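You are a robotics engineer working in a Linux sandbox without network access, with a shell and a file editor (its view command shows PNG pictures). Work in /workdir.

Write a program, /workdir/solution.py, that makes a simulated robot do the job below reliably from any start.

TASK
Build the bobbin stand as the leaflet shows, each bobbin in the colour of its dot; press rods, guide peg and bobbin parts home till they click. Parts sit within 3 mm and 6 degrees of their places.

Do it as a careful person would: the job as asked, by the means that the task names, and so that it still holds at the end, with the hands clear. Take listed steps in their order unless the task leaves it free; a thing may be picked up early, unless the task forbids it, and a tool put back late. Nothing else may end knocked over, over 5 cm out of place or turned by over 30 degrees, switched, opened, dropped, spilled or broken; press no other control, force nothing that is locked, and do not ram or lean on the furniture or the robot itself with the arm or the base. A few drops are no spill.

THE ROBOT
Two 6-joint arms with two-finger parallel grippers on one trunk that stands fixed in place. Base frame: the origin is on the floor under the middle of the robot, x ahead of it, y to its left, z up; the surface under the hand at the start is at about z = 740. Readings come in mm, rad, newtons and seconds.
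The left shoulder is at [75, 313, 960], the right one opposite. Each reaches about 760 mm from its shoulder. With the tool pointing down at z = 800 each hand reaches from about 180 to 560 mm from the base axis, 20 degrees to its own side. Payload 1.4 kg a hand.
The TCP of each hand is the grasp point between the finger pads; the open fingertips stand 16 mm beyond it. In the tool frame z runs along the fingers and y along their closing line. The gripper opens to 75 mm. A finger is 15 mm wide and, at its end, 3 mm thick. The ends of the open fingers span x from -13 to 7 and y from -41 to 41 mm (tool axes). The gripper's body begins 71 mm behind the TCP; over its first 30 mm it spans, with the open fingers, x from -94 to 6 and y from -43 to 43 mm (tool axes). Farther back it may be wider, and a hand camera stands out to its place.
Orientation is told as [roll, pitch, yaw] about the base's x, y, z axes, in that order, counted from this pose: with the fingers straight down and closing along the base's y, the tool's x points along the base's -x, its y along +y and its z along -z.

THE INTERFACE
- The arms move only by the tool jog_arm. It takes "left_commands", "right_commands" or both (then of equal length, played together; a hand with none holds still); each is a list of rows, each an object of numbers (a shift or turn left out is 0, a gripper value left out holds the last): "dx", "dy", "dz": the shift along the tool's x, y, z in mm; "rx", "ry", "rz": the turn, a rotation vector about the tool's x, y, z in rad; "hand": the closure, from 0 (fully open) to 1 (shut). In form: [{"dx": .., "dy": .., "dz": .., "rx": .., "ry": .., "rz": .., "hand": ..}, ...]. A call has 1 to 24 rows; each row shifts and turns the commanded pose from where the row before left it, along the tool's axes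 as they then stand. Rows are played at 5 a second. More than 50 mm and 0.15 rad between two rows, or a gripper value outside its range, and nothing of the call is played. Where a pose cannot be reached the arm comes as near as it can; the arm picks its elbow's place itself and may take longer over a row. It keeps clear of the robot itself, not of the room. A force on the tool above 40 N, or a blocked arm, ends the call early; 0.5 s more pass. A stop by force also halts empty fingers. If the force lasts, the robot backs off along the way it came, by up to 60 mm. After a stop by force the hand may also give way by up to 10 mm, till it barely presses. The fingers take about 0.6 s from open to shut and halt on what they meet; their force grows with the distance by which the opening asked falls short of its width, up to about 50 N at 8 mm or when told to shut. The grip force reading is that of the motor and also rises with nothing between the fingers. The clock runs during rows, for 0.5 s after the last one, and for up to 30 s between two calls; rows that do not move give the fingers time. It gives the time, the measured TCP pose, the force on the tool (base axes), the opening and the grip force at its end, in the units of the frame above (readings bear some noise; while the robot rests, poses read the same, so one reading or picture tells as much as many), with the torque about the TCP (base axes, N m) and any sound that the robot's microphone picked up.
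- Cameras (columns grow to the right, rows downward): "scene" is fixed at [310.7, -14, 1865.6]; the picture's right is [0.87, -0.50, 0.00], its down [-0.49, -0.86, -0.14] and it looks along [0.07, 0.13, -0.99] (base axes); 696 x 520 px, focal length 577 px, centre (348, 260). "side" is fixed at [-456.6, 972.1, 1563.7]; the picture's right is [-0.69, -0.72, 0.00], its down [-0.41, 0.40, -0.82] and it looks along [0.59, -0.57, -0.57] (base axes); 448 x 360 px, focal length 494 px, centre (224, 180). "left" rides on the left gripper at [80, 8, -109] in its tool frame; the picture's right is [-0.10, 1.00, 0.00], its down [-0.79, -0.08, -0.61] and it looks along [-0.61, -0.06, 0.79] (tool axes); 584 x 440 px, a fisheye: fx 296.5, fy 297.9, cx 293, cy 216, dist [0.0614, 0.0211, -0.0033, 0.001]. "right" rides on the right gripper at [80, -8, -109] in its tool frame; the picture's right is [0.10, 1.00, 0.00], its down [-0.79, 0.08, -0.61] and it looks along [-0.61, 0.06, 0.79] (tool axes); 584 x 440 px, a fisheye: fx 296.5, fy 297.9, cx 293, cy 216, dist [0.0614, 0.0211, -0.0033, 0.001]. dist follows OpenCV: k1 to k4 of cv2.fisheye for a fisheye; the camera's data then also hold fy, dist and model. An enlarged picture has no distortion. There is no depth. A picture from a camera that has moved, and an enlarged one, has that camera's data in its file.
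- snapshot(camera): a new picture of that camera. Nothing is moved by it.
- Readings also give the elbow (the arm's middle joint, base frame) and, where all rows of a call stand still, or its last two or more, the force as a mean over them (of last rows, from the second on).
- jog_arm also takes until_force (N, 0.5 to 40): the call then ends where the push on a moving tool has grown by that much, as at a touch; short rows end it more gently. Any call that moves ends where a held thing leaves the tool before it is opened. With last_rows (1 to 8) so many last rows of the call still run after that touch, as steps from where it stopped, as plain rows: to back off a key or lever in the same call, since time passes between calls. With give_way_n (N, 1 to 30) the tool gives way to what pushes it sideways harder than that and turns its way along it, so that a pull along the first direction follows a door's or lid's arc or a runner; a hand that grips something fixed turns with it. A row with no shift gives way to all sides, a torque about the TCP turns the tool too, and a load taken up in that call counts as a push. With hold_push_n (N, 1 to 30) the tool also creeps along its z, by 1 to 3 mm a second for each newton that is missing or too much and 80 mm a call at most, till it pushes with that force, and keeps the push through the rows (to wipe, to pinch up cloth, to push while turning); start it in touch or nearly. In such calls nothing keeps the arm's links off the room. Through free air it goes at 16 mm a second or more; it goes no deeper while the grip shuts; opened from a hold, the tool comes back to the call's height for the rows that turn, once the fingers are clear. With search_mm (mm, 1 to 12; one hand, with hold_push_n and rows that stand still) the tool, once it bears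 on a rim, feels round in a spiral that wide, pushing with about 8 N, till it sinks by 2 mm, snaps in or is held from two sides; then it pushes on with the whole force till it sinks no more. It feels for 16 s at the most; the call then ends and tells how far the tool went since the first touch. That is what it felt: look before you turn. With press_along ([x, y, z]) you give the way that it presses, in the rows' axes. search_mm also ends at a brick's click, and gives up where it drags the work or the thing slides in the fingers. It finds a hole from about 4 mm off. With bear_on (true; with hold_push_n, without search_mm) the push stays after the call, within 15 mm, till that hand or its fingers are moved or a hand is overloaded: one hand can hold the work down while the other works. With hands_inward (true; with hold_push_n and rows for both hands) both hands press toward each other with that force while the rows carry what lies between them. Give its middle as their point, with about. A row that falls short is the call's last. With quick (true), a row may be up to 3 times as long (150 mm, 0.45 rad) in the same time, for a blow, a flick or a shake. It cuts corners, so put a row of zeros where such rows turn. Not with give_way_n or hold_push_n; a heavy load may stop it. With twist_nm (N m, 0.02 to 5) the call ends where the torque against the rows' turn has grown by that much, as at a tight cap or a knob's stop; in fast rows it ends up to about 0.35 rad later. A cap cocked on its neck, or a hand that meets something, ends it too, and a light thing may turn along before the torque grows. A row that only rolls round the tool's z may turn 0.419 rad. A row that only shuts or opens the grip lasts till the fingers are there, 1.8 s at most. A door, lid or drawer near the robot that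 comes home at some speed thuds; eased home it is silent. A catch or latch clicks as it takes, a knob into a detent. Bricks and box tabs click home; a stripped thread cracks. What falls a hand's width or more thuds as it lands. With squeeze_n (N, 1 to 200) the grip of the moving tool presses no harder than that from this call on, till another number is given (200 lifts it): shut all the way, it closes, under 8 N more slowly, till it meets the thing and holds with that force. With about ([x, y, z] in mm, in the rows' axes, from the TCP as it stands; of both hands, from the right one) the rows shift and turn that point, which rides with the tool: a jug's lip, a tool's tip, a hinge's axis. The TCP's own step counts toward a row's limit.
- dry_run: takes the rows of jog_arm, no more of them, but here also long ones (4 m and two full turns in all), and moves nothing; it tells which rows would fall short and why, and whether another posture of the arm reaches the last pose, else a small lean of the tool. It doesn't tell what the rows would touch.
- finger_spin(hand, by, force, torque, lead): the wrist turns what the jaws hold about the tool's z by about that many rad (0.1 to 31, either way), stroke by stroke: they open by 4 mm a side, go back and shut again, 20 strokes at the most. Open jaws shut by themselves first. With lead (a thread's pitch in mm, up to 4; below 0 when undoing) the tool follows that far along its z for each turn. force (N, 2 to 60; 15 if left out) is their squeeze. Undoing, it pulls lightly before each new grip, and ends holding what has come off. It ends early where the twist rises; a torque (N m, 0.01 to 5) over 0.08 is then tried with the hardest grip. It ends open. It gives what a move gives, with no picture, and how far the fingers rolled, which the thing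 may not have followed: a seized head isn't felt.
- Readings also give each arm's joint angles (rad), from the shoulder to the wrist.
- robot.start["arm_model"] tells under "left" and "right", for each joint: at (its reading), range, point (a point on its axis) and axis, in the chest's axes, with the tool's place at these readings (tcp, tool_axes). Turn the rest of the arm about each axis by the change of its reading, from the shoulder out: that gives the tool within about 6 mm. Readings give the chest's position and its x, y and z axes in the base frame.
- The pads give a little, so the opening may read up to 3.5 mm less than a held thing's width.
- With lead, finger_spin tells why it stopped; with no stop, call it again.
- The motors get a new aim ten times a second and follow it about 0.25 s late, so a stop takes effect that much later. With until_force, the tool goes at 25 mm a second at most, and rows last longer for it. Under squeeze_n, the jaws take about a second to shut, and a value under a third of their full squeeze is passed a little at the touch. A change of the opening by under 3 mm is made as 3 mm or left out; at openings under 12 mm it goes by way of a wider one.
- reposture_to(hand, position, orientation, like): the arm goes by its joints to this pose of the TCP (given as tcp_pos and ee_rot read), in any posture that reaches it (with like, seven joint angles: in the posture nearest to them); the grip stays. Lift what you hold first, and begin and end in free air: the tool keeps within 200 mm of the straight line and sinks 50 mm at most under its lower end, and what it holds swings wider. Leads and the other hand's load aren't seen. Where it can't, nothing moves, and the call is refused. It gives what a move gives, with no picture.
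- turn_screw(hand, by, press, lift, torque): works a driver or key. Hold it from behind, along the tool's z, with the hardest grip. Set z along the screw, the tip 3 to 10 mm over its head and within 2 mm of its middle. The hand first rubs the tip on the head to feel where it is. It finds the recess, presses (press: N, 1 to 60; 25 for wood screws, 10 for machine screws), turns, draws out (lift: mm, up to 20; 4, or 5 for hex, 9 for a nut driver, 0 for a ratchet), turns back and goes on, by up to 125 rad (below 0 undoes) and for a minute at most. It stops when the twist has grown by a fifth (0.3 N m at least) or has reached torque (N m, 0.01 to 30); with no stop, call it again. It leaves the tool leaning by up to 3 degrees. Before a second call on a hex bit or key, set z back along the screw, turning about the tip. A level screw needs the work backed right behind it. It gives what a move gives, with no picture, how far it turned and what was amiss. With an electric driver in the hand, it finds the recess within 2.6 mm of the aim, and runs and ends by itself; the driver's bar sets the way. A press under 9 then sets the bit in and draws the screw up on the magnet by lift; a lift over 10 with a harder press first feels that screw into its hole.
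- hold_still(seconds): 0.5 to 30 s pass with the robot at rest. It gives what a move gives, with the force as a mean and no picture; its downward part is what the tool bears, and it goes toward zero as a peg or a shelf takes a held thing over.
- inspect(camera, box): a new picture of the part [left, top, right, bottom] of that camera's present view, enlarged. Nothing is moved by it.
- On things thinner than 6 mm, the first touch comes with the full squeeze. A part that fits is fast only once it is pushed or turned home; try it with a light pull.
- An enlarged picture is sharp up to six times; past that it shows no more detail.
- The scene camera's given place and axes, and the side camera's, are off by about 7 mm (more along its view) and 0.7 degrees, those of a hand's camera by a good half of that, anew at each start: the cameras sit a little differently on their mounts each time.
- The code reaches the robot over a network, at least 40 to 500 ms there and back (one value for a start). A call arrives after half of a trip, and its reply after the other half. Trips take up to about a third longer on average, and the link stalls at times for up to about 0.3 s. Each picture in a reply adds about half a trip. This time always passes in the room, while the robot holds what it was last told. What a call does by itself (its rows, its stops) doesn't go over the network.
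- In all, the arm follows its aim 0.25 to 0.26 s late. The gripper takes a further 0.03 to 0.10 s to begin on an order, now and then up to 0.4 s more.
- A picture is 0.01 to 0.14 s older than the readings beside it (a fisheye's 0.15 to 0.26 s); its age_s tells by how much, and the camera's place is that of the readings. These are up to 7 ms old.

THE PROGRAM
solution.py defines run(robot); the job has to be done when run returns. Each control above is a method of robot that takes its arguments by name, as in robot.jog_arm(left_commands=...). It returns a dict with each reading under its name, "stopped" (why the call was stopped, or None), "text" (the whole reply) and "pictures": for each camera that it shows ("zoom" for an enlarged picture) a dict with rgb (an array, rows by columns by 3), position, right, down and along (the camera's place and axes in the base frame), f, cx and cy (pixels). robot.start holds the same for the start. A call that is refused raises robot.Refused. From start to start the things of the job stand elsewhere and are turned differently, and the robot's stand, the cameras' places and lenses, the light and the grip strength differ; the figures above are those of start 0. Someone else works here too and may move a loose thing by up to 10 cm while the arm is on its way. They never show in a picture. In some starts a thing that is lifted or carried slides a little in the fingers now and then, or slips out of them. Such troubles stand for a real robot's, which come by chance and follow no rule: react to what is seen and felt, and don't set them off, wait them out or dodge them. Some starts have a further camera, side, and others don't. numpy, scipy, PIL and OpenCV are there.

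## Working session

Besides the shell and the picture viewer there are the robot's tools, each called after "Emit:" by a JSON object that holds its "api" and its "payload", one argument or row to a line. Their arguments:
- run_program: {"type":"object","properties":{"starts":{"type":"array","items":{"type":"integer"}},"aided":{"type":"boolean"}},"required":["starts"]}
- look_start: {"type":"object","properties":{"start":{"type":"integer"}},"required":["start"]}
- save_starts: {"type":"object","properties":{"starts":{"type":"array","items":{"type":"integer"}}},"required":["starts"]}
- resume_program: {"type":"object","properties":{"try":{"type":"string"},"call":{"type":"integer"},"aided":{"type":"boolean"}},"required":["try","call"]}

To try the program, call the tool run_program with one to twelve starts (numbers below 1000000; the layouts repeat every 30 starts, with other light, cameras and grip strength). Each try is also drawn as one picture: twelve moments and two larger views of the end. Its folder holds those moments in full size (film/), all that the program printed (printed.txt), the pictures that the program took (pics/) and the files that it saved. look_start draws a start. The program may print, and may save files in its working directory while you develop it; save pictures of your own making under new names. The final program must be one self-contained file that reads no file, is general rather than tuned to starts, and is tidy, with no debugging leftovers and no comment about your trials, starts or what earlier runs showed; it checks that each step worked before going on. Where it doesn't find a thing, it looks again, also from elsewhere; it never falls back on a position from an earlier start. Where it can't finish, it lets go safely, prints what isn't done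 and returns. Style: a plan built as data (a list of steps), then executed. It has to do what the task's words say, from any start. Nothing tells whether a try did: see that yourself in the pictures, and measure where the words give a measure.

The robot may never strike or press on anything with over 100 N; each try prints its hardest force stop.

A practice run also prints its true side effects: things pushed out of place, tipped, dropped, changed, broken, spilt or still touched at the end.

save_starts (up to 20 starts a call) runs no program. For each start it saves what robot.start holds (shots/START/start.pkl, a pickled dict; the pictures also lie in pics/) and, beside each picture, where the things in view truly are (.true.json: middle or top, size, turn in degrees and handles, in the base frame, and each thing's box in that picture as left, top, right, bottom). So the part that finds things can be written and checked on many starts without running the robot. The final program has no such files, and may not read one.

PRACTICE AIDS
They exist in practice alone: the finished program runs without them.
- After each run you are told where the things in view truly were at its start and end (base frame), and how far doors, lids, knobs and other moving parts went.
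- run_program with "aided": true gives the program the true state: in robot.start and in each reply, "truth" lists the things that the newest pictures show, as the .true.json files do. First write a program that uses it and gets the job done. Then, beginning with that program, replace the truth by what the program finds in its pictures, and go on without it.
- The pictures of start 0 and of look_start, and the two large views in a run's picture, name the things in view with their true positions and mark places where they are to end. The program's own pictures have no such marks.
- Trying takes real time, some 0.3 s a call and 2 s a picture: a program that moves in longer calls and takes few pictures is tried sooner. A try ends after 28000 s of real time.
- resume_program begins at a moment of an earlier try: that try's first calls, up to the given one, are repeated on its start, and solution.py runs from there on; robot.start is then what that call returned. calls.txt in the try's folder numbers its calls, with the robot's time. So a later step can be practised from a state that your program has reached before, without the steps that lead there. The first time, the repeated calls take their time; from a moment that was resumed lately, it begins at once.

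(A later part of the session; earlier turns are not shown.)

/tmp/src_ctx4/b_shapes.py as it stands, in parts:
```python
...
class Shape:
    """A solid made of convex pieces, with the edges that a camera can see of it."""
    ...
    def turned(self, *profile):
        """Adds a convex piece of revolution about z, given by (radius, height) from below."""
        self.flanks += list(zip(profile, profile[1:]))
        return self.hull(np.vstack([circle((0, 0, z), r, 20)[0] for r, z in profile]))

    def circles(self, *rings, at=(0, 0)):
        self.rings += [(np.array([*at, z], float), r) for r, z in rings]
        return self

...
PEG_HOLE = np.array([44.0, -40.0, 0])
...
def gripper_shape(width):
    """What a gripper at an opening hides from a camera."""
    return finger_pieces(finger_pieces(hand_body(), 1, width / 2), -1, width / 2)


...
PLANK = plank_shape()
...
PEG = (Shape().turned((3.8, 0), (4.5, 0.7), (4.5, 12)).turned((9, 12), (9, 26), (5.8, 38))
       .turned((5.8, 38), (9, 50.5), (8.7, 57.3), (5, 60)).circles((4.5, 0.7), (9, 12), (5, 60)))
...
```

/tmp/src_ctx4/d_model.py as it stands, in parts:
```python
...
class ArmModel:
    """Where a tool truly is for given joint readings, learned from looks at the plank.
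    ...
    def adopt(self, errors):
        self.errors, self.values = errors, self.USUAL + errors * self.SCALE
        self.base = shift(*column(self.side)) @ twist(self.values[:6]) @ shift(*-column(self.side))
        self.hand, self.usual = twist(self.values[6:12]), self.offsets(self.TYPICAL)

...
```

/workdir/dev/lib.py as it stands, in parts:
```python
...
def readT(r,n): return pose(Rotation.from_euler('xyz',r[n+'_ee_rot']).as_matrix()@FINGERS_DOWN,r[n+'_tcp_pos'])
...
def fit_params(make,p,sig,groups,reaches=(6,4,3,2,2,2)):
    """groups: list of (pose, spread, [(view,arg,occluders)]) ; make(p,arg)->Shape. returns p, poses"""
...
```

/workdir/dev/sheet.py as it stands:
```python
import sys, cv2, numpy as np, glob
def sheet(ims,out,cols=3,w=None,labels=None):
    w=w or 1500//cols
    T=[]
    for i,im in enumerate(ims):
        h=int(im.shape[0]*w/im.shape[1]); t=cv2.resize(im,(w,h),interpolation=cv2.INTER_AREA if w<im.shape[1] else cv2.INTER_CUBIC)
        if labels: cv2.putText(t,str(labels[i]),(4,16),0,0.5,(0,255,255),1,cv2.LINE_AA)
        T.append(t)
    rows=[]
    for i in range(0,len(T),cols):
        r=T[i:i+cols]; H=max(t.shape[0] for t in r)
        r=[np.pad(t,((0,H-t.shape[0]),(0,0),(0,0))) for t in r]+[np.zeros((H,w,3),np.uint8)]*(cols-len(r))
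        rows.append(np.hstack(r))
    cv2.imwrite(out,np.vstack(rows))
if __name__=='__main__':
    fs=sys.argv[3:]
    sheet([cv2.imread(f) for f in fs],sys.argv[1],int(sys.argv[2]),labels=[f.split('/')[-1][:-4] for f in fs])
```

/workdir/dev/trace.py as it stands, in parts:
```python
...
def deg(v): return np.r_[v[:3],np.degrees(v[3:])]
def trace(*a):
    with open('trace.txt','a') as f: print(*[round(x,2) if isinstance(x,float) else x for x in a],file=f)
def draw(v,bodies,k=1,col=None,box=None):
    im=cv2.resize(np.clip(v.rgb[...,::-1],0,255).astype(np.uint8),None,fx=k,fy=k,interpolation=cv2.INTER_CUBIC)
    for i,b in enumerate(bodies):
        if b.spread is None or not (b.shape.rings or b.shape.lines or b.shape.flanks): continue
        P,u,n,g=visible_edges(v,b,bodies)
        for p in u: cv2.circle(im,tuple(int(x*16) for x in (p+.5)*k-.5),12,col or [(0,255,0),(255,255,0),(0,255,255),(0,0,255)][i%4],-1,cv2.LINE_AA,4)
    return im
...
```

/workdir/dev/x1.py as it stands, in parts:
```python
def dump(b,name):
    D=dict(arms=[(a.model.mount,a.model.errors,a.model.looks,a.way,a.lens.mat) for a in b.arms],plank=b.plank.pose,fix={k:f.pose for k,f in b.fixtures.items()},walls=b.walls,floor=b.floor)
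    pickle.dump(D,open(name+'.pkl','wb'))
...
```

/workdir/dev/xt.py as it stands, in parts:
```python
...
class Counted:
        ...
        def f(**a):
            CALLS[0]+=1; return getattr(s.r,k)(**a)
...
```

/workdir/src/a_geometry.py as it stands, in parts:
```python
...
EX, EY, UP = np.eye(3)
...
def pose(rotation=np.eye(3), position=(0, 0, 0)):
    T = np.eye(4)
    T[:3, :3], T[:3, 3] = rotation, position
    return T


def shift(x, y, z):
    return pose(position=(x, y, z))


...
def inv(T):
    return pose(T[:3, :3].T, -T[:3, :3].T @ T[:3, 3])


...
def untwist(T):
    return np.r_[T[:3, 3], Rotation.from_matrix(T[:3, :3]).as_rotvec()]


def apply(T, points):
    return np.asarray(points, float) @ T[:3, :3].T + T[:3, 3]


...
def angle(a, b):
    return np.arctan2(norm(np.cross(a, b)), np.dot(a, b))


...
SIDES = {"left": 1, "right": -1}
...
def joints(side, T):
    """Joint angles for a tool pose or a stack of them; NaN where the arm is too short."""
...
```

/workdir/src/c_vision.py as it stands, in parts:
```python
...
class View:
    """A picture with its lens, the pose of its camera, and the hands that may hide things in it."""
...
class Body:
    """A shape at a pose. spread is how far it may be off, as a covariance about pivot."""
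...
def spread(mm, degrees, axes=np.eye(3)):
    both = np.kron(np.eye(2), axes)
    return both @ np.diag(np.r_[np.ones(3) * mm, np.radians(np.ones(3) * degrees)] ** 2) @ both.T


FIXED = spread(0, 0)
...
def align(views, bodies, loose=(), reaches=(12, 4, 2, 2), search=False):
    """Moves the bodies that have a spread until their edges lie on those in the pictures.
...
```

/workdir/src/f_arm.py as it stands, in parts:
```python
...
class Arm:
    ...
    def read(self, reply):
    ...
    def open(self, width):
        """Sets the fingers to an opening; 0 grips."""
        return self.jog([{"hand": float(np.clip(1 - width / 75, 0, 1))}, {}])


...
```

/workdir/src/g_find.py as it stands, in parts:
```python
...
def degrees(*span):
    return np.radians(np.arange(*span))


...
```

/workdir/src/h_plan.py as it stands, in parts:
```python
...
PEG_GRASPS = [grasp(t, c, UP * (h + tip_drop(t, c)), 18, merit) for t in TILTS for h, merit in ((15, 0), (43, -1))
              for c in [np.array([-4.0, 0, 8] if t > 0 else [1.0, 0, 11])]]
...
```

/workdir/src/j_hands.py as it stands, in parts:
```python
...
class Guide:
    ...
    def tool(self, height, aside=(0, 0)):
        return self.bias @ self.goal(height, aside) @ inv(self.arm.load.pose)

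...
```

```bash
cd /workdir && cat src/k_*.py; cat dev/xt.py dev/trace.py build.py tr.sh
```

```text
# ------------------------------------------------------------------- the job

# A step seats one part: seat is the place of its foot on the plank, gates are the heights of the
# rims that the foot has to pass on its way down, and force (N) is the most that it is pressed with.
Step = namedtuple("Step", "kind colour seat gates force clicks")
PLAN = [
    Step(PEG_KIND, None, PEG_HOLE - 12 * UP, [0], 32, True),
    *(Step(ROD_KIND, None, hole - 18 * UP, [0], 32, True) for hole in ROD_HOLES),
    *(Step(WHORL_KIND, colour, hole, [ROD_TOP], 8, False) for colour, hole in zip(COLOURS, ROD_HOLES)),
    *(Step(CORE_KIND, colour, hole + 18 * UP, [ROD_TOP, 28], 32, True) for colour, hole in zip(COLOURS, ROD_HOLES)),
    *(Step(END_KIND, colour, hole + 78 * UP, [ROD_TOP, 88], 32, True) for colour, hole in zip(COLOURS, ROD_HOLES)),
    Step(RAIL_KIND, None, ROD_HOLES[1] + 118 * UP, [ROD_TOP], 10, False),
]
Errand = namedtuple("Errand", "step part move")
MOVES_PER_STEP = 14


def rise(step):
    return step.gates[0] - step.seat[2] + HOVER


def suits(part, step):
    return part.kind is step.kind and part.colour == step.colour


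class Job:
    """Works through the plan, one errand of a hand at a time."""

    def __init__(self, robot):
        self.bench = Bench(Rig(robot), [Part(step.kind, step.colour) for step in PLAN])
        self.todo, self.errand, self.setbacks = list(PLAN), None, 0

    def seat(self, step):
        return self.bench.plank.pose @ shift(*step.seat)

    def prepare(self):
        """Finds the plank, lets each arm learn its errors on it, and takes stock of the trays."""
        bench = self.bench
        persist(bench.find_plank)
        bench.find_leaflet()
        for arm in bench.arms:
            persist(bench.calibrate, arm)
            persist(bench.survey, arm)

    def work(self):
        moves = 0
        while self.todo:
            if moves == MOVES_PER_STEP:
                raise Trouble("too many attempts have failed")
            left = len(self.todo)
            try:
                self.advance()
            except Trouble as trouble:
                print(f"Trying again: {trouble}.")
                trace("TROUBLE", trouble)  #dev
                persist(self.recover)
            moves = moves + 1 if len(self.todo) == left else 0

    def advance(self):
        """Takes a part unless one is in hand, and brings it to its seat or to a resting place."""
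        self.bench.find_plank()
        if not self.errand:
            errand = step, part, move = self.choose()
            trace("===", str(part), move.arm.name, move.score, tilt_of(move.pick.tool), tilt_of(move.place.tool), "seat" if move.home else "rest", self.bench.rig.reply["time"])  #dev
            self.errand, self.setbacks = errand, 0
            Hand(self.bench, move.arm).take(part, move, 0 if self.threaded(part, step) else part.kind.lift)
        step, part, move = self.errand
        hand = Hand(self.bench, move.arm)
        place = self.place_for(move, self.seat(step) if move.home else move.target, rise(step) if move.home else None)
        if not place or self.setbacks > 2:
            self.put_aside(hand)
        elif move.home:
            self.fit(hand, step, place)
        else:
            hand.set_down(place.tool, place.opening, part.kind.lift)
        self.errand = None
        checkpoint(self)  #dev

    def choose(self):
        """The next errand: a part on its way to a seat of the present stage, or one that is in the way of it."""
        bench, kind = self.bench, self.todo[0].kind
        side = next(SIDES[name] for name, tray in TRAYS.items() if kind in tray.kinds)
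        stage = sorted((s for s in self.todo if s.kind is kind), key=lambda s: -norm(self.seat(s)[:3, 3] - column(side)))
        for part in bench.loose():
            if part.kind is kind and part.lost:
                bench.hunt(part, [Part(kind, s.colour, shift(0, 0, up) @ self.seat(s)) for s in stage for up in (0, 9)])
        pairs = [(step, part) for step in stage for part in bench.loose() if suits(part, step)]
        pairs.sort(key=lambda pair: not self.threaded(*pair[::-1]))
        for step, part in pairs:
            planner = bench.planner(part)
            picks = planner.stances(part.pose)
            if self.threaded(part, step):
                move = planner.move(picks, picks, self.seat(step), True)
            else:
                move = planner.first_move(picks, self.seat(step), rise(step), bench.rests(part))
            if move:
                return Errand(step, part, move)
        for _, part in pairs:
            for blocker in bench.blockers(part):
                step, planner = next(s for s in self.todo if suits(blocker, s)), bench.planner(blocker)
                move = planner.by_rest(planner.stances(blocker.pose), self.seat(step), rise(step), bench.rests(blocker, part))
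                if move:
                    return Errand(step, blocker, move)
        pairs[0][1].lost = True
        raise Trouble(f"there is no way to take the {pairs[0][1]}")

    def threaded(self, part, step):
        """Whether a part already stands on the axis of a step's seat."""
        ends = apply(inv(self.seat(step)) @ part.pose, [(0, 0, 0), 2 * part.kind.middle])
        return norm(ends[:, :2], axis=1).max() < 9 and ends[:, 2].min() < rise(step) - HOVER

    def place_for(self, move, target, rise):
        """The planned stance at the target, or a new one if the part has slid or the target has moved."""
        arm = move.arm
        changes = untwist(inv(move.grasp.pose) @ arm.load.pose), untwist(inv(move.target) @ target)
        if all(norm(change[:3]) < 4 and norm(change[3:]) < 0.1 for change in changes):
            return move.place._replace(tool=move.place.tool @ move.grasp.pose @ inv(arm.load.pose))
        return self.bench.planner(arm.held, holder=arm).stances(target, rise).get(0)

    def fit(self, hand, step, place):
        """Seats the part in a hand, lets go of it and checks that it sits right."""
        bench, part = self.bench, hand.arm.held
        guide = Guide(hand, step, self.on_seat(step, place.tool @ hand.arm.load.pose))
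        try:
            if not self.threaded(Part(part.kind, None, guide.where()), step):
                guide.hover()
            guide.lead()
        except Trouble:
            if not guide.clicked:
                guide.withdraw()
                raise
        part.pose, part.views = guide.goal(0), []
        hand.release(place.opening)
        probe, _ = bench.measure(part.shape, part.pose, apply(part.pose, part.shape.corners))
        miss = norm(apply(probe.pose, guide.feet) - apply(part.pose, guide.feet), axis=1).max()
        lean = np.degrees(angle(probe.pose[:3, 2], part.pose[:3, 2]))
        trace("seated", str(part), guide.clicked, probe.match, miss, lean)  #dev
        print("seated", part, guide.clicked, round(probe.match, 2), round(miss, 1), round(lean, 1), round(bench.rig.reply["time"]))  #dev
        if not guide.clicked and (probe.match < 0.4 or miss > 2.6 or lean > 5):
            part.pose, part.lost = probe.pose, probe.match < 0.4
            raise Trouble(f"the {part} does not sit in its place")
        if step.clicks and not guide.clicked:
            print(f"The {part} sits in its place and was pressed hard, but no click was heard.")
        part.seated = True
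        self.todo = [other for other in self.todo if other is not step]

    def on_seat(self, step, near):
        """The pose of a part on its seat that is most like a given one."""
        return min(self.seat(step) @ step.kind.turns, key=lambda T: norm(T[:3, :3] - near[:3, :3]))

    def put_aside(self, hand):
        """Sets a held part down on a free spot, or lets it go as close above one as the hand can get."""
        arm, part = hand.arm, hand.arm.held
        planner = self.bench.planner(part, holder=arm)
        for up in (0, 10, 25, 50, 90):
            for rest in self.bench.rests(part):
                place = planner.stances(shift(0, 0, up) @ rest).get(0)
                if place:
                    hand.set_down(place.tool, place.opening, part.kind.lift)
                    part.pose, part.lost = rest, up > 0
                    return
        raise Trouble(f"there is no place to set the {part} down")

    def recover(self):
        """Notes what has become of the part that was being moved."""
        self.setbacks += 1
        for arm in self.bench.arms:
            if arm.held and arm.width < 3:
                arm.held.pose, arm.held.lost = arm.tool @ arm.load.pose, True
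                Hand(self.bench, arm).release(30)
        if not any(arm.held for arm in self.bench.arms):
            self.errand = None

    def stand_clear(self):
        """Sets down whatever is still held and takes both hands away."""
        for arm in self.bench.arms:
            with contextlib.suppress(Trouble):
                if arm.held:
                    persist(self.put_aside, Hand(self.bench, arm))
        for arm in self.bench.arms:
            with contextlib.suppress(Trouble):
                persist(self.bench.park, arm)
            arm.open(75)


def persist(action, *arguments):
    """Does something, trying up to three times."""
    for tries_left in (2, 1, 0):
        try:
            return action(*arguments)
        except Trouble as trouble:
            trace("TROUBLE", trouble)  #dev
            if not tries_left:
                raise
            print(f"Trying again: {trouble}.")


def run(robot):
    job = Job(robot)
    try:
        job.prepare()
        checkpoint(job)  #dev
        job.work()
    except Trouble as trouble:
        print(f"Giving up: {trouble}.")
    job.stand_clear()
    for step in job.todo:
        print(f"Not done: the {Part(step.kind, step.colour)} is not fitted.")
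    if not job.todo:
        print("The bobbin stand is built.")
CALLS=[0]
def tilt_of(T): return round(np.degrees(np.arctan2(-T[2,0],-T[2,2])))
class Counted:
    def __init__(s,r): s.r=r; s.Refused=r.Refused; s.start=dict(r.start)
    def __getattr__(s,k):
        def f(**a):
            CALLS[0]+=1; return getattr(s.r,k)(**a)
        return f
SHAPES_={'stand':STAND,'leaflet':LEAFLET,'left':DISC_TRAY,'right':CORE_TRAY}
def checkpoint(job):
    b=job.bench
    D=dict(arms=[(a.model.mount,a.model.errors,a.way) for a in b.arms],plank=b.plank.pose,fix={k:f.pose for k,f in b.fixtures.items()},walls=b.walls,
           parts=[(p.pose,p.seated,p.lost) for p in b.parts],calls=CALLS[0],todo=[any(s is t for t in job.todo) for s in PLAN],start=job.bench.rig.robot.start if not getattr(job,'dumped',0) else None)
    pickle.dump(D,open(f'c{CALLS[0]:04d}.pkl','wb')); job.dumped=1; trace('CHECKPOINT',CALLS[0],'cpu',time.process_time())
def restore(robot,folder,call):
    import glob
    D=pickle.load(open(f'/workdir/runs/{folder}/c{call:04d}.pkl','rb')); R=Counted(robot); now=R.start
    R.start=pickle.load(open(sorted(glob.glob(f'/workdir/runs/{folder}/c0*.pkl')+glob.glob(f'/workdir/runs/{folder}/c1*.pkl'))[0],'rb'))['start']
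    job=Job(R); b=job.bench; CALLS[0]=call; b.plank=Body(PLANK,D['plank']); b.walls=D['walls']
    for k,T in D['fix'].items(): b.fixtures[k]=Body(SHAPES_[k],T)
    for p,x in zip(b.parts,D['parts']): p.pose,p.seated,p.lost=x
    job.todo=[s for s,t in zip(PLAN,D['todo']) if t]
    b.rig.note(now)
    for a,x in zip(b.arms,D['arms']):
        a.model.mount,e_,a.way=x; a.model.adopt(e_); a.update(); a.forget_aim()
    return job
run_=run
def run(robot): run_(Counted(robot))
import pickle, time
np.set_printoptions(precision=2, suppress=True, linewidth=170)
def deg(v): return np.r_[v[:3],np.degrees(v[3:])]
def trace(*a):
    with open('trace.txt','a') as f: print(*[round(x,2) if isinstance(x,float) else x for x in a],file=f)
def draw(v,bodies,k=1,col=None,box=None):
    im=cv2.resize(np.clip(v.rgb[...,::-1],0,255).astype(np.uint8),None,fx=k,fy=k,interpolation=cv2.INTER_CUBIC)
    for i,b in enumerate(bodies):
        if b.spread is None or not (b.shape.rings or b.shape.lines or b.shape.flanks): continue
        P,u,n,g=visible_edges(v,b,bodies)
        for p in u: cv2.circle(im,tuple(int(x*16) for x in (p+.5)*k-.5),12,col or [(0,255,0),(255,255,0),(0,255,255),(0,0,255)][i%4],-1,cv2.LINE_AA,4)
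    return im
SHOT=[0]
def show(tag,views,bodies):
    SHOT[0]+=1; trace('   pic',SHOT[0]); ims=[draw(v,bodies) for v in views]; H=max(i.shape[0] for i in ims)
    if len(ims)>4: ims=[cv2.resize(i,None,fx=.7,fy=.7,interpolation=cv2.INTER_AREA) for i in ims]; H=ims[0].shape[0]
    cv2.imwrite(f'v{SHOT[0]:03d}_{tag.replace(" ","_")}.jpg',np.hstack([np.pad(i,((0,H-i.shape[0]),(0,0),(0,0))) for i in ims]),[1,88])
def true_pose(t):
    n=t['name']; c=np.array(t['centre']); y=np.radians(t['yaw'])
    if 'plank' in n: return flat(*c[:2],770,y)
    if 'tray' in n: return flat(*c[:2],740,y)
    return flat(*c,y)@pose(rot(-EX*np.radians(t['tilt'])))@shift(0,0,-t['size'][2]/2)
def true_kind(n):
    return next((k for k in (ROD_KIND,CORE_KIND,PEG_KIND,WHORL_KIND,END_KIND,RAIL_KIND) if n.endswith(k.name)),None)
LOG=[]
#!/usr/bin/env python3
"""build.py [final | dev files...]: concatenates src/ into solution.py"""
import glob, sys
text=''.join(open(f).read() for f in sorted(glob.glob('/workdir/src/[a-z]*_*.py')))
if sys.argv[1:]==['final']:
    text=''.join(l for l in text.splitlines(True) if not l.rstrip().endswith('#dev'))
else:
    text+='\n'+open('/workdir/dev/trace.py').read()+''.join('\n'+open(f).read() for f in sys.argv[1:])
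compile(text,'solution.py','exec'); open('/workdir/solution.py','w').write(text); print(len(text.splitlines()),'lines')
#!/bin/bash
# tr.sh run_startN [from-pattern] [lines] : compact trace
sed -n "/${2:-.}/,\$p" /workdir/runs/$1*/trace.txt | grep -v -e '^settle' -e '^lift' -e 'spare$' -e 'taken$' | sed 's/  */ /g; s/\[ /[/g; s/ \]/]/g' | awk '/^ pic/{printf " #%s",$2;next}{printf "\n%s",$0}' | cut -c1-150 | head -${3:-60}; echo
```

```bash
cd /workdir && ./tr.sh 027_start0 CHECKPOINT 70; ls runs/027_start0 | head -60; cat dev/t35.py; cat dev/lib.py
```

```text
CHECKPOINT 81 cpu 29.25
plank 0.74 0.74 195
 plank moved by 1.59
=== guide peg right -1.13 -24 62 seat 139.1
sharpen guide peg 0.77 0.75 163 [-3.3 1. 3.22 1.83 5.06 -0.05] #3
 neighbour orange core 0.85 86
 neighbour teal core 0.76 29
 neighbour purple core 0.81 58
 neighbour rail 0.91 82
sharpen guide peg 0.73 0.75 307 [0.33 -0.2 1.09 0.18 0.04 -0.] #4
grip 17.2 [-0.63 -0.56 1.05]
feel 0.71 126 [0.07 -0.35 0.49 0.82 0.38 -0.87] #5
feel 0.69 137 [-0.61 0.07 1.25 -0.35 -1.96 0.46] #6
watch 0.37 1726 [351.18 166.2 852.91]
measure 0.63 258 0.94 1019 hand [-0.12 0.04 0.23 -0.1 -0.18 0.17] tool [-0.26 1.38 -1.09 -0.02 0.23 -0.05] #7
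 offset [[-1.36 0.5 40.38]] [-0.6 -1.28]
measure 0.63 320 0.89 936 hand [-0.07 -0.05 0.07 -0.08 0.02 0.19] tool [-0.32 1.51 -1.05 0.01 0.17 -0.02] #8
 offset [[-0.88 -1.59 15.85]] [0.45 0.18]
 dip 8.0 11.01 [-1.2 -0.2 1.2]
 stirred 11.09 [0. -0.6 0.1]
measure 0.59 306 0.89 946 hand [0.17 -0.09 -0.35 -0.16 0.28 0.27] tool [-0.16 -0.37 -0.56 0.23 0.29 0.09] #9
 offset [[0.65 -0.08 16.51]] [0.49 -0.25]
 dip 8.0 11.78 [0.1 -0.5 -0.3]
 stirred 10.87 [-0.4 -0.1 -0.1]
measure 0.7 302 0.9 952 hand [0.78 -0.3 -1.59 -0.16 1.2 0.24] tool [-0.36 -0.24 -0.41 0.25 0.24 0.08] #10
 offset [[-0.95 -0.81 17.45]] [0.82 0.37]
 dip 8.0 12.37 [-0.5 -2. 2.6]
 stirred 11.28 [-1. -0.5 0.2]
 dip 8.0 10.47 [-2.2 -2. 2.2]
 stirred 10.5 [-1.5 -1.8 2.]
measure 0.62 297 0.9 956 hand [0.75 -0.1 -0.68 0.04 0.21 -0.06] tool [-1.26 -0.37 0.4 0.23 0.22 0.05] #11
 offset [[0.06 0.6 17.85]] [-0.11 0.11]
 dip 8.0 10.87 [-0.2 -0.9 0.9]
 stirred 11.34 [0. -0.9 0.4]
 dip 8.0 11.23 [-4.1 -4.5 5.6]
 stirred 11.22 [-1. -2.9 2.1]
measure 0.68 304 0.88 947 hand [-0.24 0. -0.39 -0.03 -0.13 -0.02] tool [-0.62 0.31 0.52 0.15 0.28 0.05] #12
 offset [[0.42 0.59 15.73]] [-0.08 -0.24]
 dip 8.0 12.49 [0.3 0. 1.6]
 stirred 12.51 [0. 0.4 1.]
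 dip 8.0 11.34 [-0.5 -0.7 0.1]
 stirred 10.46 [-0.2 -1.5 0.6]
measure 0.65 307 0.89 945 hand [-0.57 0.47 1.16 0.42 0.26 -0.81] tool [-1.09 -0.46 -0.27 0.14 0.07 0.17] #13
 offset [[-0.92 0.1 17.9]] [-0.56 0.94]
 dip 8.0 10.97 [-1.2 -1.3 1.1]
 stirred 10.95 [-0.8 -1. -0.8]
TROUBLE the guide peg does not go in
plank 0.49 0.89 132
 plank moved by 2.6
feel 0.72 138 [-0.7 -0.05 1.42 -0.3 -1.61 0.6] #14
watch 0.78 0 [350.23 165.92 851.63]
measure 0.59 253 0.93 1010 hand [0.36 -0.11 -0.64 -0.11 0. 0.21] tool [-0.15 1.02 -0.38 -0.13 0.21 -0.14] #15
 offset [[0.63 3.34 44.27]] [-0.61 -1.9]
measure 0.67 292 0.91 965 hand [0.54 -0.27 -1.23 -0.01 1.47 0.09] tool [-0.77 0.99 -0.36 0.04 0.19 -0.06] #16
 offset [[-0.3 -1.25 19.29]] [1.11 0.78]
 dip 8.0 12.23 [-3.4 -2.9 3.7]
 stirred 11.94 [-3.1 -3. 3.4]
measure 0.74 301 0.89 943 hand [-0.03 0.04 0.06 -0.04 0.14 0.05] tool [-0.51 0.58 -0.07 0.01 0.25 0.02] #17
 offset [[0.89 0.25 16.65]] [0.01 -0.21]
 dip 8.0 11.65 [-2.6 -3.7 4.7]
 stirred 11.46 [-4. -3.7 3.1]
measure 0.74 295 0.89 946 hand [0.09 -0.03 -0.09 -0.04 0.03 0.06] tool [-0.47 0.89 -0.18 0.07 0.31 0.] #18
 offset [[0.64 0.59 17.52]] [-0.14 -0.24]
 dip 8.0 12.1 [-3. -3.3 4.3]
 stirred 11.39 [-3.7 -3.6 4.8]
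 dip 8.0 11.18 [-0.9 -1.1 2.1]
 stirred 11.09 [-0.9 -0.5 -0.3]
measure 0.72 297 0.9 971 hand [-0.34 0.12 0.44 0.14 0.16 -0.3] tool [-0.49 -0.57 -0.08 0.23 0.22 0.04] #19
 offset [[0.96 1.74 19.26]] [-0.41 -0.06]

c0081.pkl
c0362.pkl
c0608.pkl
c0880.pkl
c0933.pkl
calls.txt
film
film.png
pics
printed.txt
solution.py
trace.txt
v001_survey.jpg
v002_survey.jpg
v003_sharpen.jpg
v004_sharpen.jpg
v005_feel.jpg
v006_feel.jpg
v007_measure.jpg
v008_measure.jpg
v009_measure.jpg
v010_measure.jpg
v011_measure.jpg
v012_measure.jpg
v013_measure.jpg
v014_feel.jpg
v015_measure.jpg
v016_measure.jpg
v017_measure.jpg
v018_measure.jpg
v019_measure.jpg
v020_measure.jpg
v021_measure.jpg
v022_feel.jpg
v023_measure.jpg
v024_measure.jpg
v025_measure.jpg
v026_measure.jpg
v027_measure.jpg
v028_measure.jpg
v029_measure.jpg
v030_sharpen.jpg
v031_sharpen.jpg
v032_feel.jpg
v033_feel.jpg
v034_measure.jpg
v035_measure.jpg
v036_measure.jpg
v037_measure.jpg
v038_measure.jpg
v039_measure.jpg
v040_measure.jpg
v041_feel.jpg
v042_measure.jpg
v043_measure.jpg
v044_measure.jpg
v045_measure.jpg
v046_measure.jpg
v047_measure.jpg
v048_measure.jpg
exec(open('dev/lib.py').read()); exec(open('dev/trace.py').read())
import os
def load(f):
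    d=json.load(open(f[:-3]+'json')); d['rgb']=cv2.imread(f)[...,::-1]; return d
v=View(load('runs/027_start10/pics/000_scene.png')); v.mat=mat_tone(v); print(v.mat)
sv=Survey([v]); print(sv.search(PLANK_TEMPLATE,degrees(0,360,4),[(180,-280),(700,380)],3))
m=materials(v); a=np.dstack([m['orange'],m['walnut'],m['purple']+m['teal']])*255
cv2.imwrite('/tmp/a.jpg',np.hstack([v.rgb[...,::-1],a[...,::-1]]).clip(0,255).astype(np.uint8))
print(sorted(os.listdir('runs/027_start0/pics'))[100:150:2]); print(open('runs/027_start0/calls.txt').read().split('\n')[85:112])
print([t['size'] for t in __import__('truth').things(0) if 'peg' in t['name']])
import glob, pickle, time, sys, json
for f in sorted(glob.glob('/workdir/src/[a-y]*_*.py')): exec(compile(open(f).read(),f,'exec'))
np.set_printoptions(precision=2, suppress=True, linewidth=170)
sys.path.insert(0,'/workdir/dev')
from sheet import sheet
def readT(r,n): return pose(Rotation.from_euler('xyz',r[n+'_ee_rot']).as_matrix()@FINGERS_DOWN,r[n+'_tcp_pos'])
def nominal(s):
    R=np.c_[[-0.0975*s,0.995,0],[-0.7866,-0.0771*s,-0.6127],[-0.6097,-0.0597*s,0.7904]]; return pose(orthogonal(R),[80,7.8*s,-109.3])
def draw(v,bodies,k=1,col=None,box=None):
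    im=cv2.resize(np.clip(v.rgb[...,::-1],0,255).astype(np.uint8),None,fx=k,fy=k,interpolation=cv2.INTER_CUBIC)
    for i,b in enumerate(bodies):
        if not (b.shape.rings or b.shape.lines or b.shape.flanks): continue
        P,u,n,g=visible_edges(v,b,bodies)
        for p in u: cv2.circle(im,tuple(int(x*16) for x in (p+.5)*k-.5),10,col or [(0,255,0),(255,255,0),(0,255,255),(0,0,255)][i%4],-1,cv2.LINE_AA,4)
    return im
def deg(v): return np.r_[v[:3],np.degrees(v[3:])]
def model(st,n):
    s,mt,e=pickle.load(open('/workdir/dev/models.pkl','rb'))[st,n]; m=ArmModel(s,mt); m.errors=e; return m
def toolOf(m,r,n): return m.tool(joints(m.side,readT(r,n)))
def fit_params(make,p,sig,groups,reaches=(6,4,3,2,2,2)):
    """groups: list of (pose, spread, [(view,arg,occluders)]) ; make(p,arg)->Shape. returns p, poses"""
    p=np.array(p,float); p0=p.copy(); sig=np.ones(len(p))*sig; Ts=[g[0].copy() for g in groups]; n=len(p)+6*len(groups); tot=np.zeros(n)
    W=np.zeros((n,n)); W[:len(p),:len(p)]=np.diag(1/sig**2)
    for i,g in enumerate(groups): W[len(p)+6*i:len(p)+6*i+6,len(p)+6*i:len(p)+6*i+6]=np.linalg.inv(g[1])
    for reach in reaches:
        JJ=[];SS=[]
        for i,g in enumerate(groups):
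            T=Ts[i]
            for v,arg,occ in g[2]:
                eye=apply(inv(T),v.camera[:3,3]); step=np.clip(5*norm(eye)/v.focal[0],.5,6); S=make(p,arg); P,D=S.edges(eye,step)
                dP=[]
                for e in np.eye(len(p)):
                    for h in (1e-4,-1e-4):
                        P2=make(p+h*e,arg).edges(eye,step)[0]
                        if len(P2)==len(P): break
                    dP.append((P2-P)/h@T[:3,:3].T if len(P2)==len(P) else 0*P)
                ok=~S.hides(eye,P,-.15); P=apply(T,P); D=D@T[:3,:3].T; u=v.project(P); ok&=v.shows(u)&(norm(np.cross(D,unit(P-v.camera[:3,3])),axis=1)>.15)
                for o in occ: ok&=~o.hides(v.camera[:3,3],P,.3)
                if not ok.any(): continue
                P,D,u=P[ok],D[ok],u[ok]; sl=np.stack([v.project(P+.01*e)-u for e in np.eye(3)],-1)/.01
                nn=unit(np.einsum('nij,nj->ni',sl,D))[:,::-1]*[1,-1]; G=np.einsum('ni,nij->nj',nn,sl)
                J=np.zeros((len(P),n)); J[:,:len(p)]=np.array([(d[ok]*G).sum(1) for d in dP]).T; J[:,len(p)+6*i:len(p)+6*i+6]=np.c_[G,np.cross(P-T[:3,3],G)]
                JJ.append(J); SS.append(v.contrast(u,nn,reach))
        J=np.vstack(JJ); pl,wt=edge_peaks(np.vstack(SS)); x=np.zeros(n); I=np.arange(len(J))
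        for wd in np.geomspace(reach/1.5,max(reach/8,.4),8):
            like=wt/(1+((pl-(J@x)[:,None])/wd)**2)**2; k=like.argmax(1); w=.3*like[I,k]/wd**2; H=J.T@(J*w[:,None])+W; x=np.linalg.solve(H,J.T@(w*pl[I,k])-W@tot)
        tot+=x; p+=x[:len(p)]
        for i in range(len(Ts)): c=Ts[i][:3,3].copy(); Ts[i]=shift(*c)@twist(x[len(p)+6*i:][:6])@shift(*-c)@Ts[i]
    print('match',((np.abs(pl[I,k]-J@x)<1)&(wt[I,k]>.3)).mean().round(2),'p',p,'\n   sd',np.sqrt(np.diag(np.linalg.inv(H)))[:len(p)])
    return p,Ts
def unpack(d):
    v=View(dict(rgb=d['rgb'],right=EX,down=EY,along=UP,position=(0,0,0),f=1,cx=0,cy=0),d['camera']); v.fisheye,v.focal,v.centre,v.mat=d['fisheye'],d['focal'],d['centre'],d['mat']
    v.riders=[(gripper_shape(75),inv(v.camera)@T) for T in d['hands']]; return v
```

View /workdir/runs/027_start0/v008_measure.jpg

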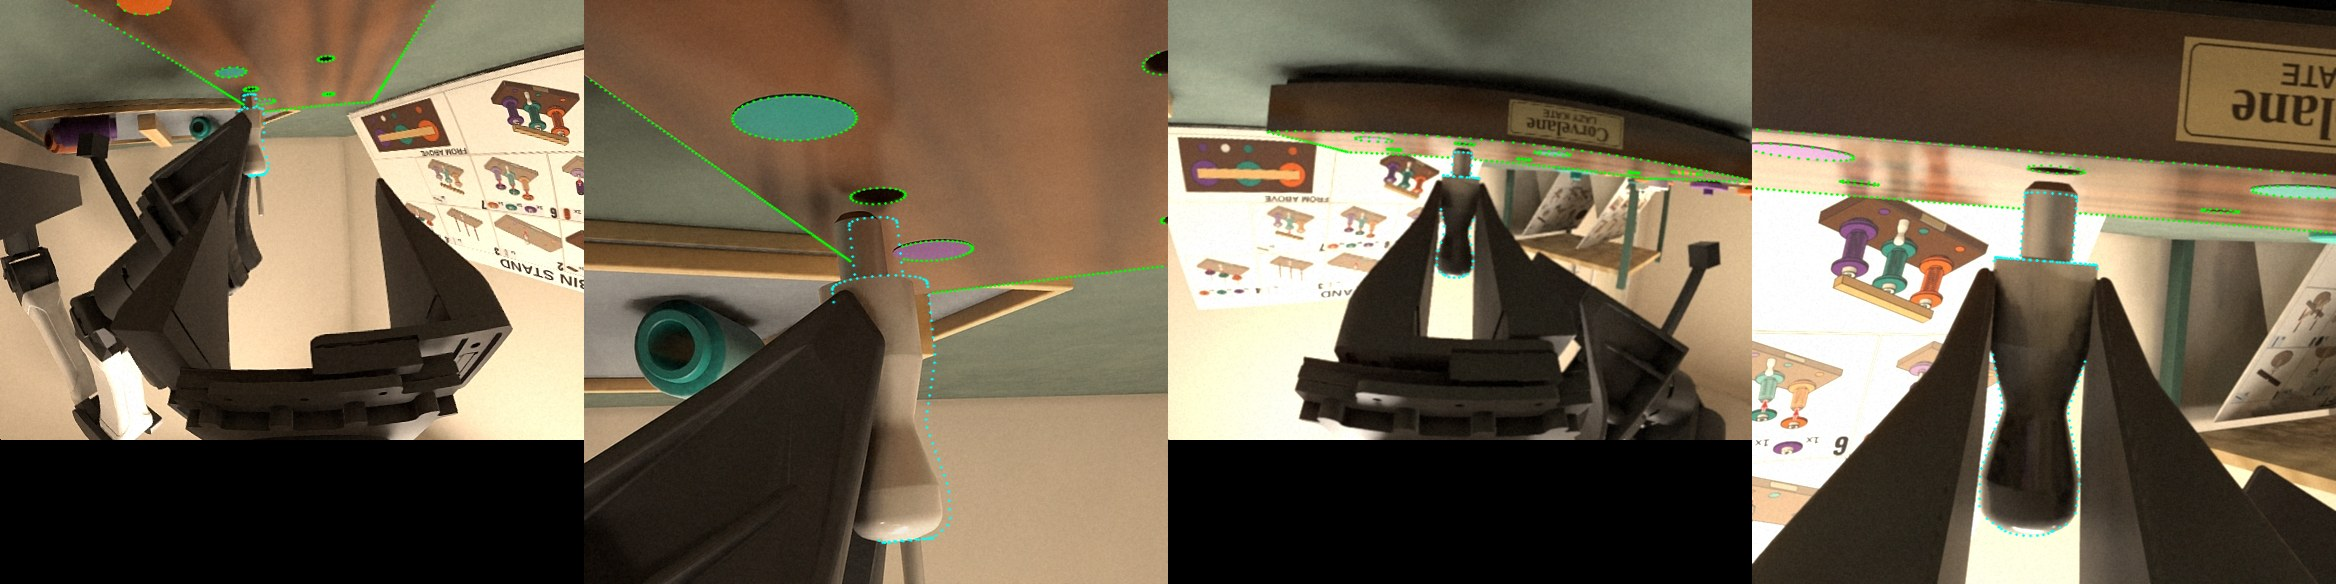

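```bash
cd /workdir && sed -n 100,135p runs/027_start0/calls.txt; ls runs/027_start0/pics | sed -n 100,170p | tr '\n' ' '
```

```text
100 180.7 s snapshot
101 180.9 s inspect
102 181.0 s snapshot
103 181.2 s inspect
104 183.0 s jog_arm
105 183.1 s snapshot
106 183.2 s inspect
107 183.4 s snapshot
108 183.5 s inspect
109 184.6 s jog_arm
110 185.4 s jog_arm
111 186.2 s jog_arm
112 186.9 s jog_arm
113 188.6 s jog_arm
114 191.0 s jog_arm
115 192.2 s jog_arm
116 192.3 s snapshot
117 192.4 s inspect
118 192.5 s snapshot
119 192.7 s inspect
120 193.7 s jog_arm
121 194.5 s jog_arm
122 195.3 s jog_arm
123 196.1 s jog_arm
124 196.9 s jog_arm
125 198.5 s jog_arm
126 200.9 s jog_arm
127 202.1 s jog_arm
128 202.2 s snapshot
129 202.3 s inspect
130 202.5 s snapshot
131 202.6 s inspect
132 203.6 s jog_arm
133 204.4 s jog_arm
134 205.2 s jog_arm
135 206.0 s jog_arm
097_right.png 099_right.json 099_right.png 100_scene.json 100_scene.png 105_zoom.json 105_zoom.png 106_right.json 106_right.png 108_zoom.json 108_zoom.png 115_zoom.json 115_zoom.png 118_zoom.json 118_zoom.png 121_left.json 121_left.png 122_zoom.json 122_zoom.png 123_right.json 123_right.png 124_zoom.json 124_zoom.png 126_left.json 126_left.png 127_zoom.json 127_zoom.png 128_right.json 128_right.png 129_zoom.json 129_zoom.png 138_left.json 138_left.png 139_zoom.json 139_zoom.png 140_right.json 140_right.png 141_zoom.json 141_zoom.png 151_left.json 151_left.png 152_zoom.json 152_zoom.png 153_right.json 153_right.png 154_zoom.json 154_zoom.png 170_left.json 170_left.png 171_zoom.json 171_zoom.png 172_right.json 172_right.png 173_zoom.json 173_zoom.png 185_left.json 185_left.png 186_zoom.json 186_zoom.png 187_right.json 187_right.png 188_zoom.json 188_zoom.png 205_left.json 205_left.png 206_zoom.json 206_zoom.png 207_right.json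 207_right.png 208_zoom.json 208_zoom.png 
```

```bash
cd /workdir && cat > dev/t36.py <<'EOF'
exec(open('dev/lib.py').read()); exec(open('dev/trace.py').read())
def load(f):
    d=json.load(open(f[:-3]+'json')); d['rgb']=cv2.imread(f)[...,::-1]; return d
F='runs/027_start0'
D=pickle.load(open(F+'/c0081.pkl','rb')); st=D['start']
models={}
for n,x in zip(SIDES,D['arms']):
    nom=inv(readT(st,n))@View(st['pictures'][n]).camera
    m=ArmModel(SIDES[n],x[0]); m.adopt(x[1]); models[n]=(m,nom)
plank=Body(PLANK,D['plank'],FIXED)
groups=[]; allv=[]
for first in (121,126,138,151,170,185,205):
    G={}; tools={}
    for k,n in enumerate(SIDES):
        a=load(f'{F}/pics/{first+2*k:03d}_{n}.png'); z=load(f'{F}/pics/{first+2*k+1:03d}_zoom.png')
        m,nom=models[n]; T=m.tool(joints(m.side,View(a).camera@inv(nom))); tools[n]=T
        G[n]=[View(a,T@m.mount),View(z,T@m.mount)]
    hands=[Body(gripper_shape(75),tools['left']),Body(gripper_shape(17),tools['right'])]
    for n in G:
        for v in G[n]: v.riders=[(h.shape,inv(v.camera)@h.pose) for h in hands]
        align(G[n][:1],[plank],[(G[n],spread(2.5,.5))],reaches=(14,4),search=True)
        align(G[n],[plank],[(G[n],spread(1,.3))],reaches=(6,3,2))
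    T=G['right'][0].camera@inv(models['right'][0].mount)
    g=[g for g in PEG_GRASPS if abs(np.degrees(angle(g.pose[:3,2],-UP))-62)<1 and g.merit==0 and g.pose[0,2]<0]
    at=T@g[0].pose
    pr=Body(PEG,at,spread(2,2),UP*30); align([G['left'][1],G['right'][1]],[pr],reaches=(20,6,3),search=True)
    print(first,plank.match,pr.match,deg(untwist(inv(at)@pr.pose)))
    groups.append((pr.pose,spread(2,2),[(G[n][1],None,G[n][1].hands) for n in G]))
pickle.dump([(g[0],[(v.rgb,v.camera) for v,_,_ in g[2]]) for g in groups],open('/tmp/peg.pkl','wb'))
def make(p,arg):
    rt,zc,rp,zp,rb,z1,rw,zw,r2,z2,r3,z3,r4,z4=p
    return (Shape().turned((rt,0),(rp,zc),(rp,zp)).turned((rb,zp),(rb,z1),(rw,zw)).turned((rw,zw),(r2,z2),(r3,z3),(r4,z4))
       .circles((rt,0),(rp,zc),(rb,zp),(r4,z4)))
p,Ts=fit_params(make,[3.2,1.5,4.6,14,9,27,5.8,39,9,51.5,8.7,57.3,5,60],1.0,groups,reaches=(14,10,6,4,3,2,2))
S=make(p,None)
ims=[np.hstack([draw(v,[Body(S,T,1)],1) for v,_,_ in g[2]]) for g,T in list(zip(groups,Ts))[1:3]]
cv2.imwrite('/tmp/a.jpg',np.vstack(ims),[1,92])
for T in Ts: print(apply(inv(plank.pose),T[:3,3])-PEG_HOLE, np.degrees(T[:2,2]))
EOF
python3 dev/t36.py
```

```text
121 0.9393939393939394 0.6842105263157895 [ 2.09 -0.2   0.93 -0.06 -0.99  0.  ]
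126 0.8895582329317269 0.6017699115044248 [ 1.58 -0.27  0.99 -0.2  -1.17 -0.  ]
138 0.8795180722891566 0.5981735159817352 [ 1.62 -0.19  0.98 -0.07 -0.88 -0.  ]
151 0.87 0.5981308411214953 [ 1.54 -0.21  0.93  0.13 -0.77 -0.  ]
170 0.8864541832669323 0.5622119815668203 [ 0.8  -0.12  0.68 -0.62 -0.43  0.  ]
185 0.872 0.5981735159817352 [ 1.   -0.27  0.96  0.05 -0.65 -0.  ]
205 0.8729838709677419 0.6028708133971292 [ 1.39 -0.19  0.76  0.19 -0.56 -0.  ]
match 0.74 p [ 4.42  0.    4.4  13.97  8.86 25.72  5.39 37.55  9.49 51.94  7.97 57.42  3.15 59.63] 
   sd [0.05 0.02 0.01 0.03 0.02 0.12 0.02 0.07 0.04 0.16 0.07 0.06 0.08 0.03]
[-1.12 -3.66 28.76] [ 0.86 -0.27]
[ 0.79 -4.75  4.23] [1.67 1.19]
[ 0.68 -1.96  4.89] [1.53 0.63]
[ 0.15 -1.21  5.92] [0.8 0.8]
[-0.42  0.32  6.38] [-0.05  0.35]
[-0.27  0.77  4.25] [0.02 0.19]
[-0.64 -0.58  6.32] [-0.09  0.49]
```

View /tmp/a.jpg

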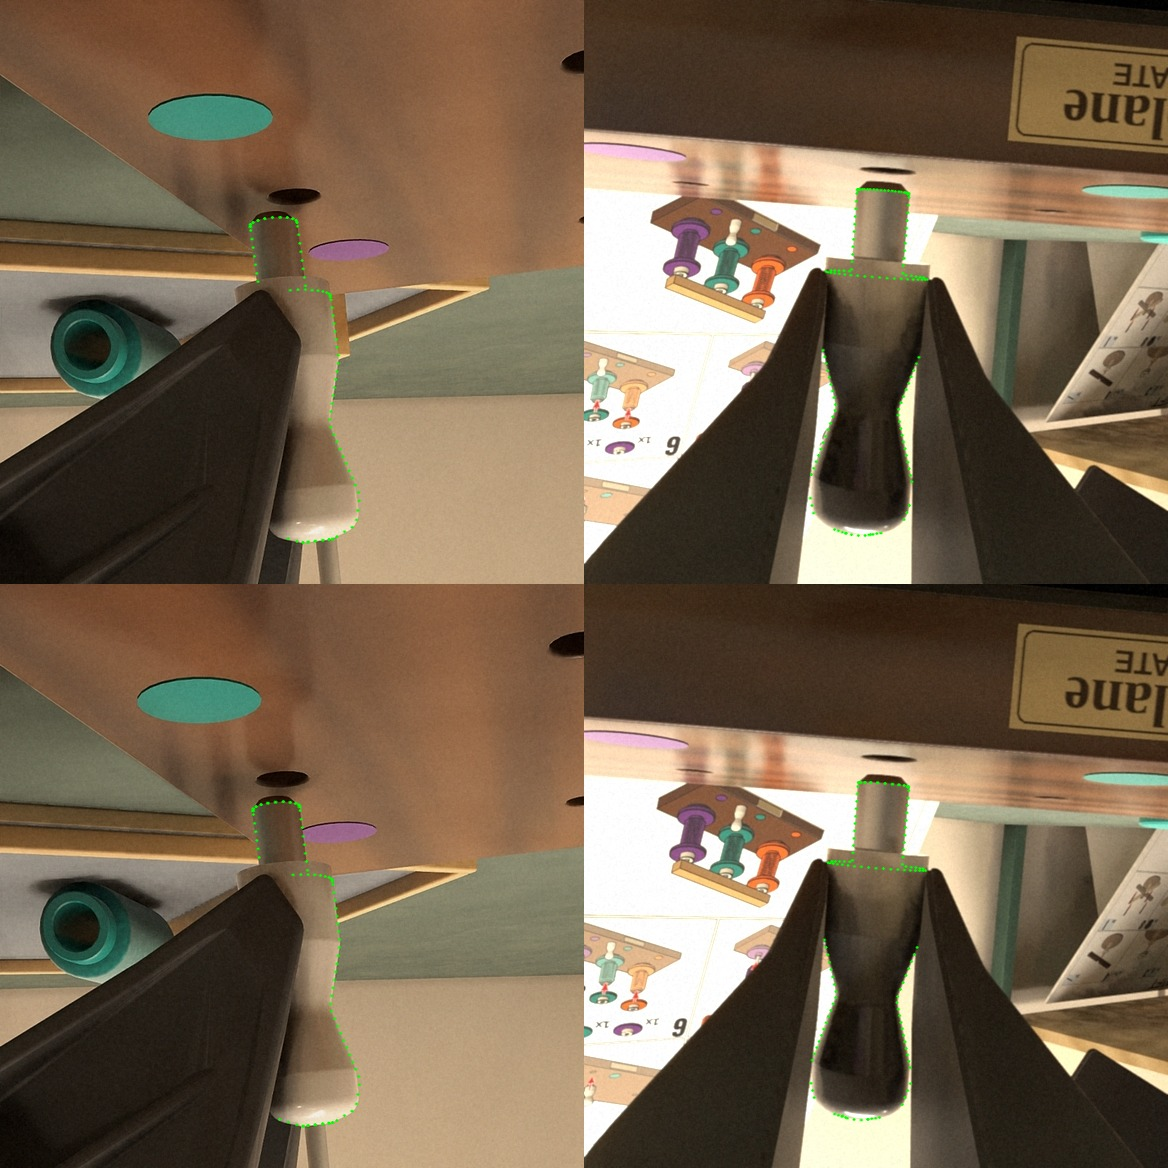

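```bash
cd /workdir && cat >> dev/t36.py <<'EOF'
groups=[(T@shift(0,0,-1.2),spread(.5,1),g[2]) for g,T in zip(groups,Ts)]
p,Ts=fit_params(make,[3.2,1.2,4.5,12.4,9,26.9,5.6,38.7,9,51.5,8.7,57.5,5,60.6],0.4,groups,reaches=(4,4,3,2,2))
S=make(p,None)
ims=[np.hstack([draw(v,[Body(S,T,1)],2)[300:1130,c:c+400] for (v,_,_),c in zip(g[2],(400,400))]) for g,T in list(zip(groups,Ts))[1:3]]
cv2.imwrite('/tmp/a.jpg',np.hstack(ims),[1,92])
for T in Ts: print(apply(inv(plank.pose),T[:3,3])-PEG_HOLE, np.degrees(T[:2,2]))
EOF
python3 dev/t36.py | tail -9
```

```text
match 0.8 p [ 3.19  1.42  4.4  12.93  8.89 27.01  5.39 38.93  8.94 51.44  8.72 57.89  4.47 60.65] 
   sd [0.05 0.02 0.01 0.02 0.02 0.1  0.02 0.06 0.04 0.14 0.05 0.07 0.06 0.03]
[-1.16 -3.46 27.33] [ 0.69 -0.44]
[ 0.78 -4.82  2.81] [1.67 1.17]
[ 0.66 -2.    3.48] [1.52 0.6 ]
[ 0.14 -1.23  4.51] [0.78 0.76]
[-0.42  0.32  5.02] [-0.04  0.35]
[-0.27  0.77  2.82] [0.02 0.14]
[-0.64 -0.6   4.94] [-0.05  0.52]
```

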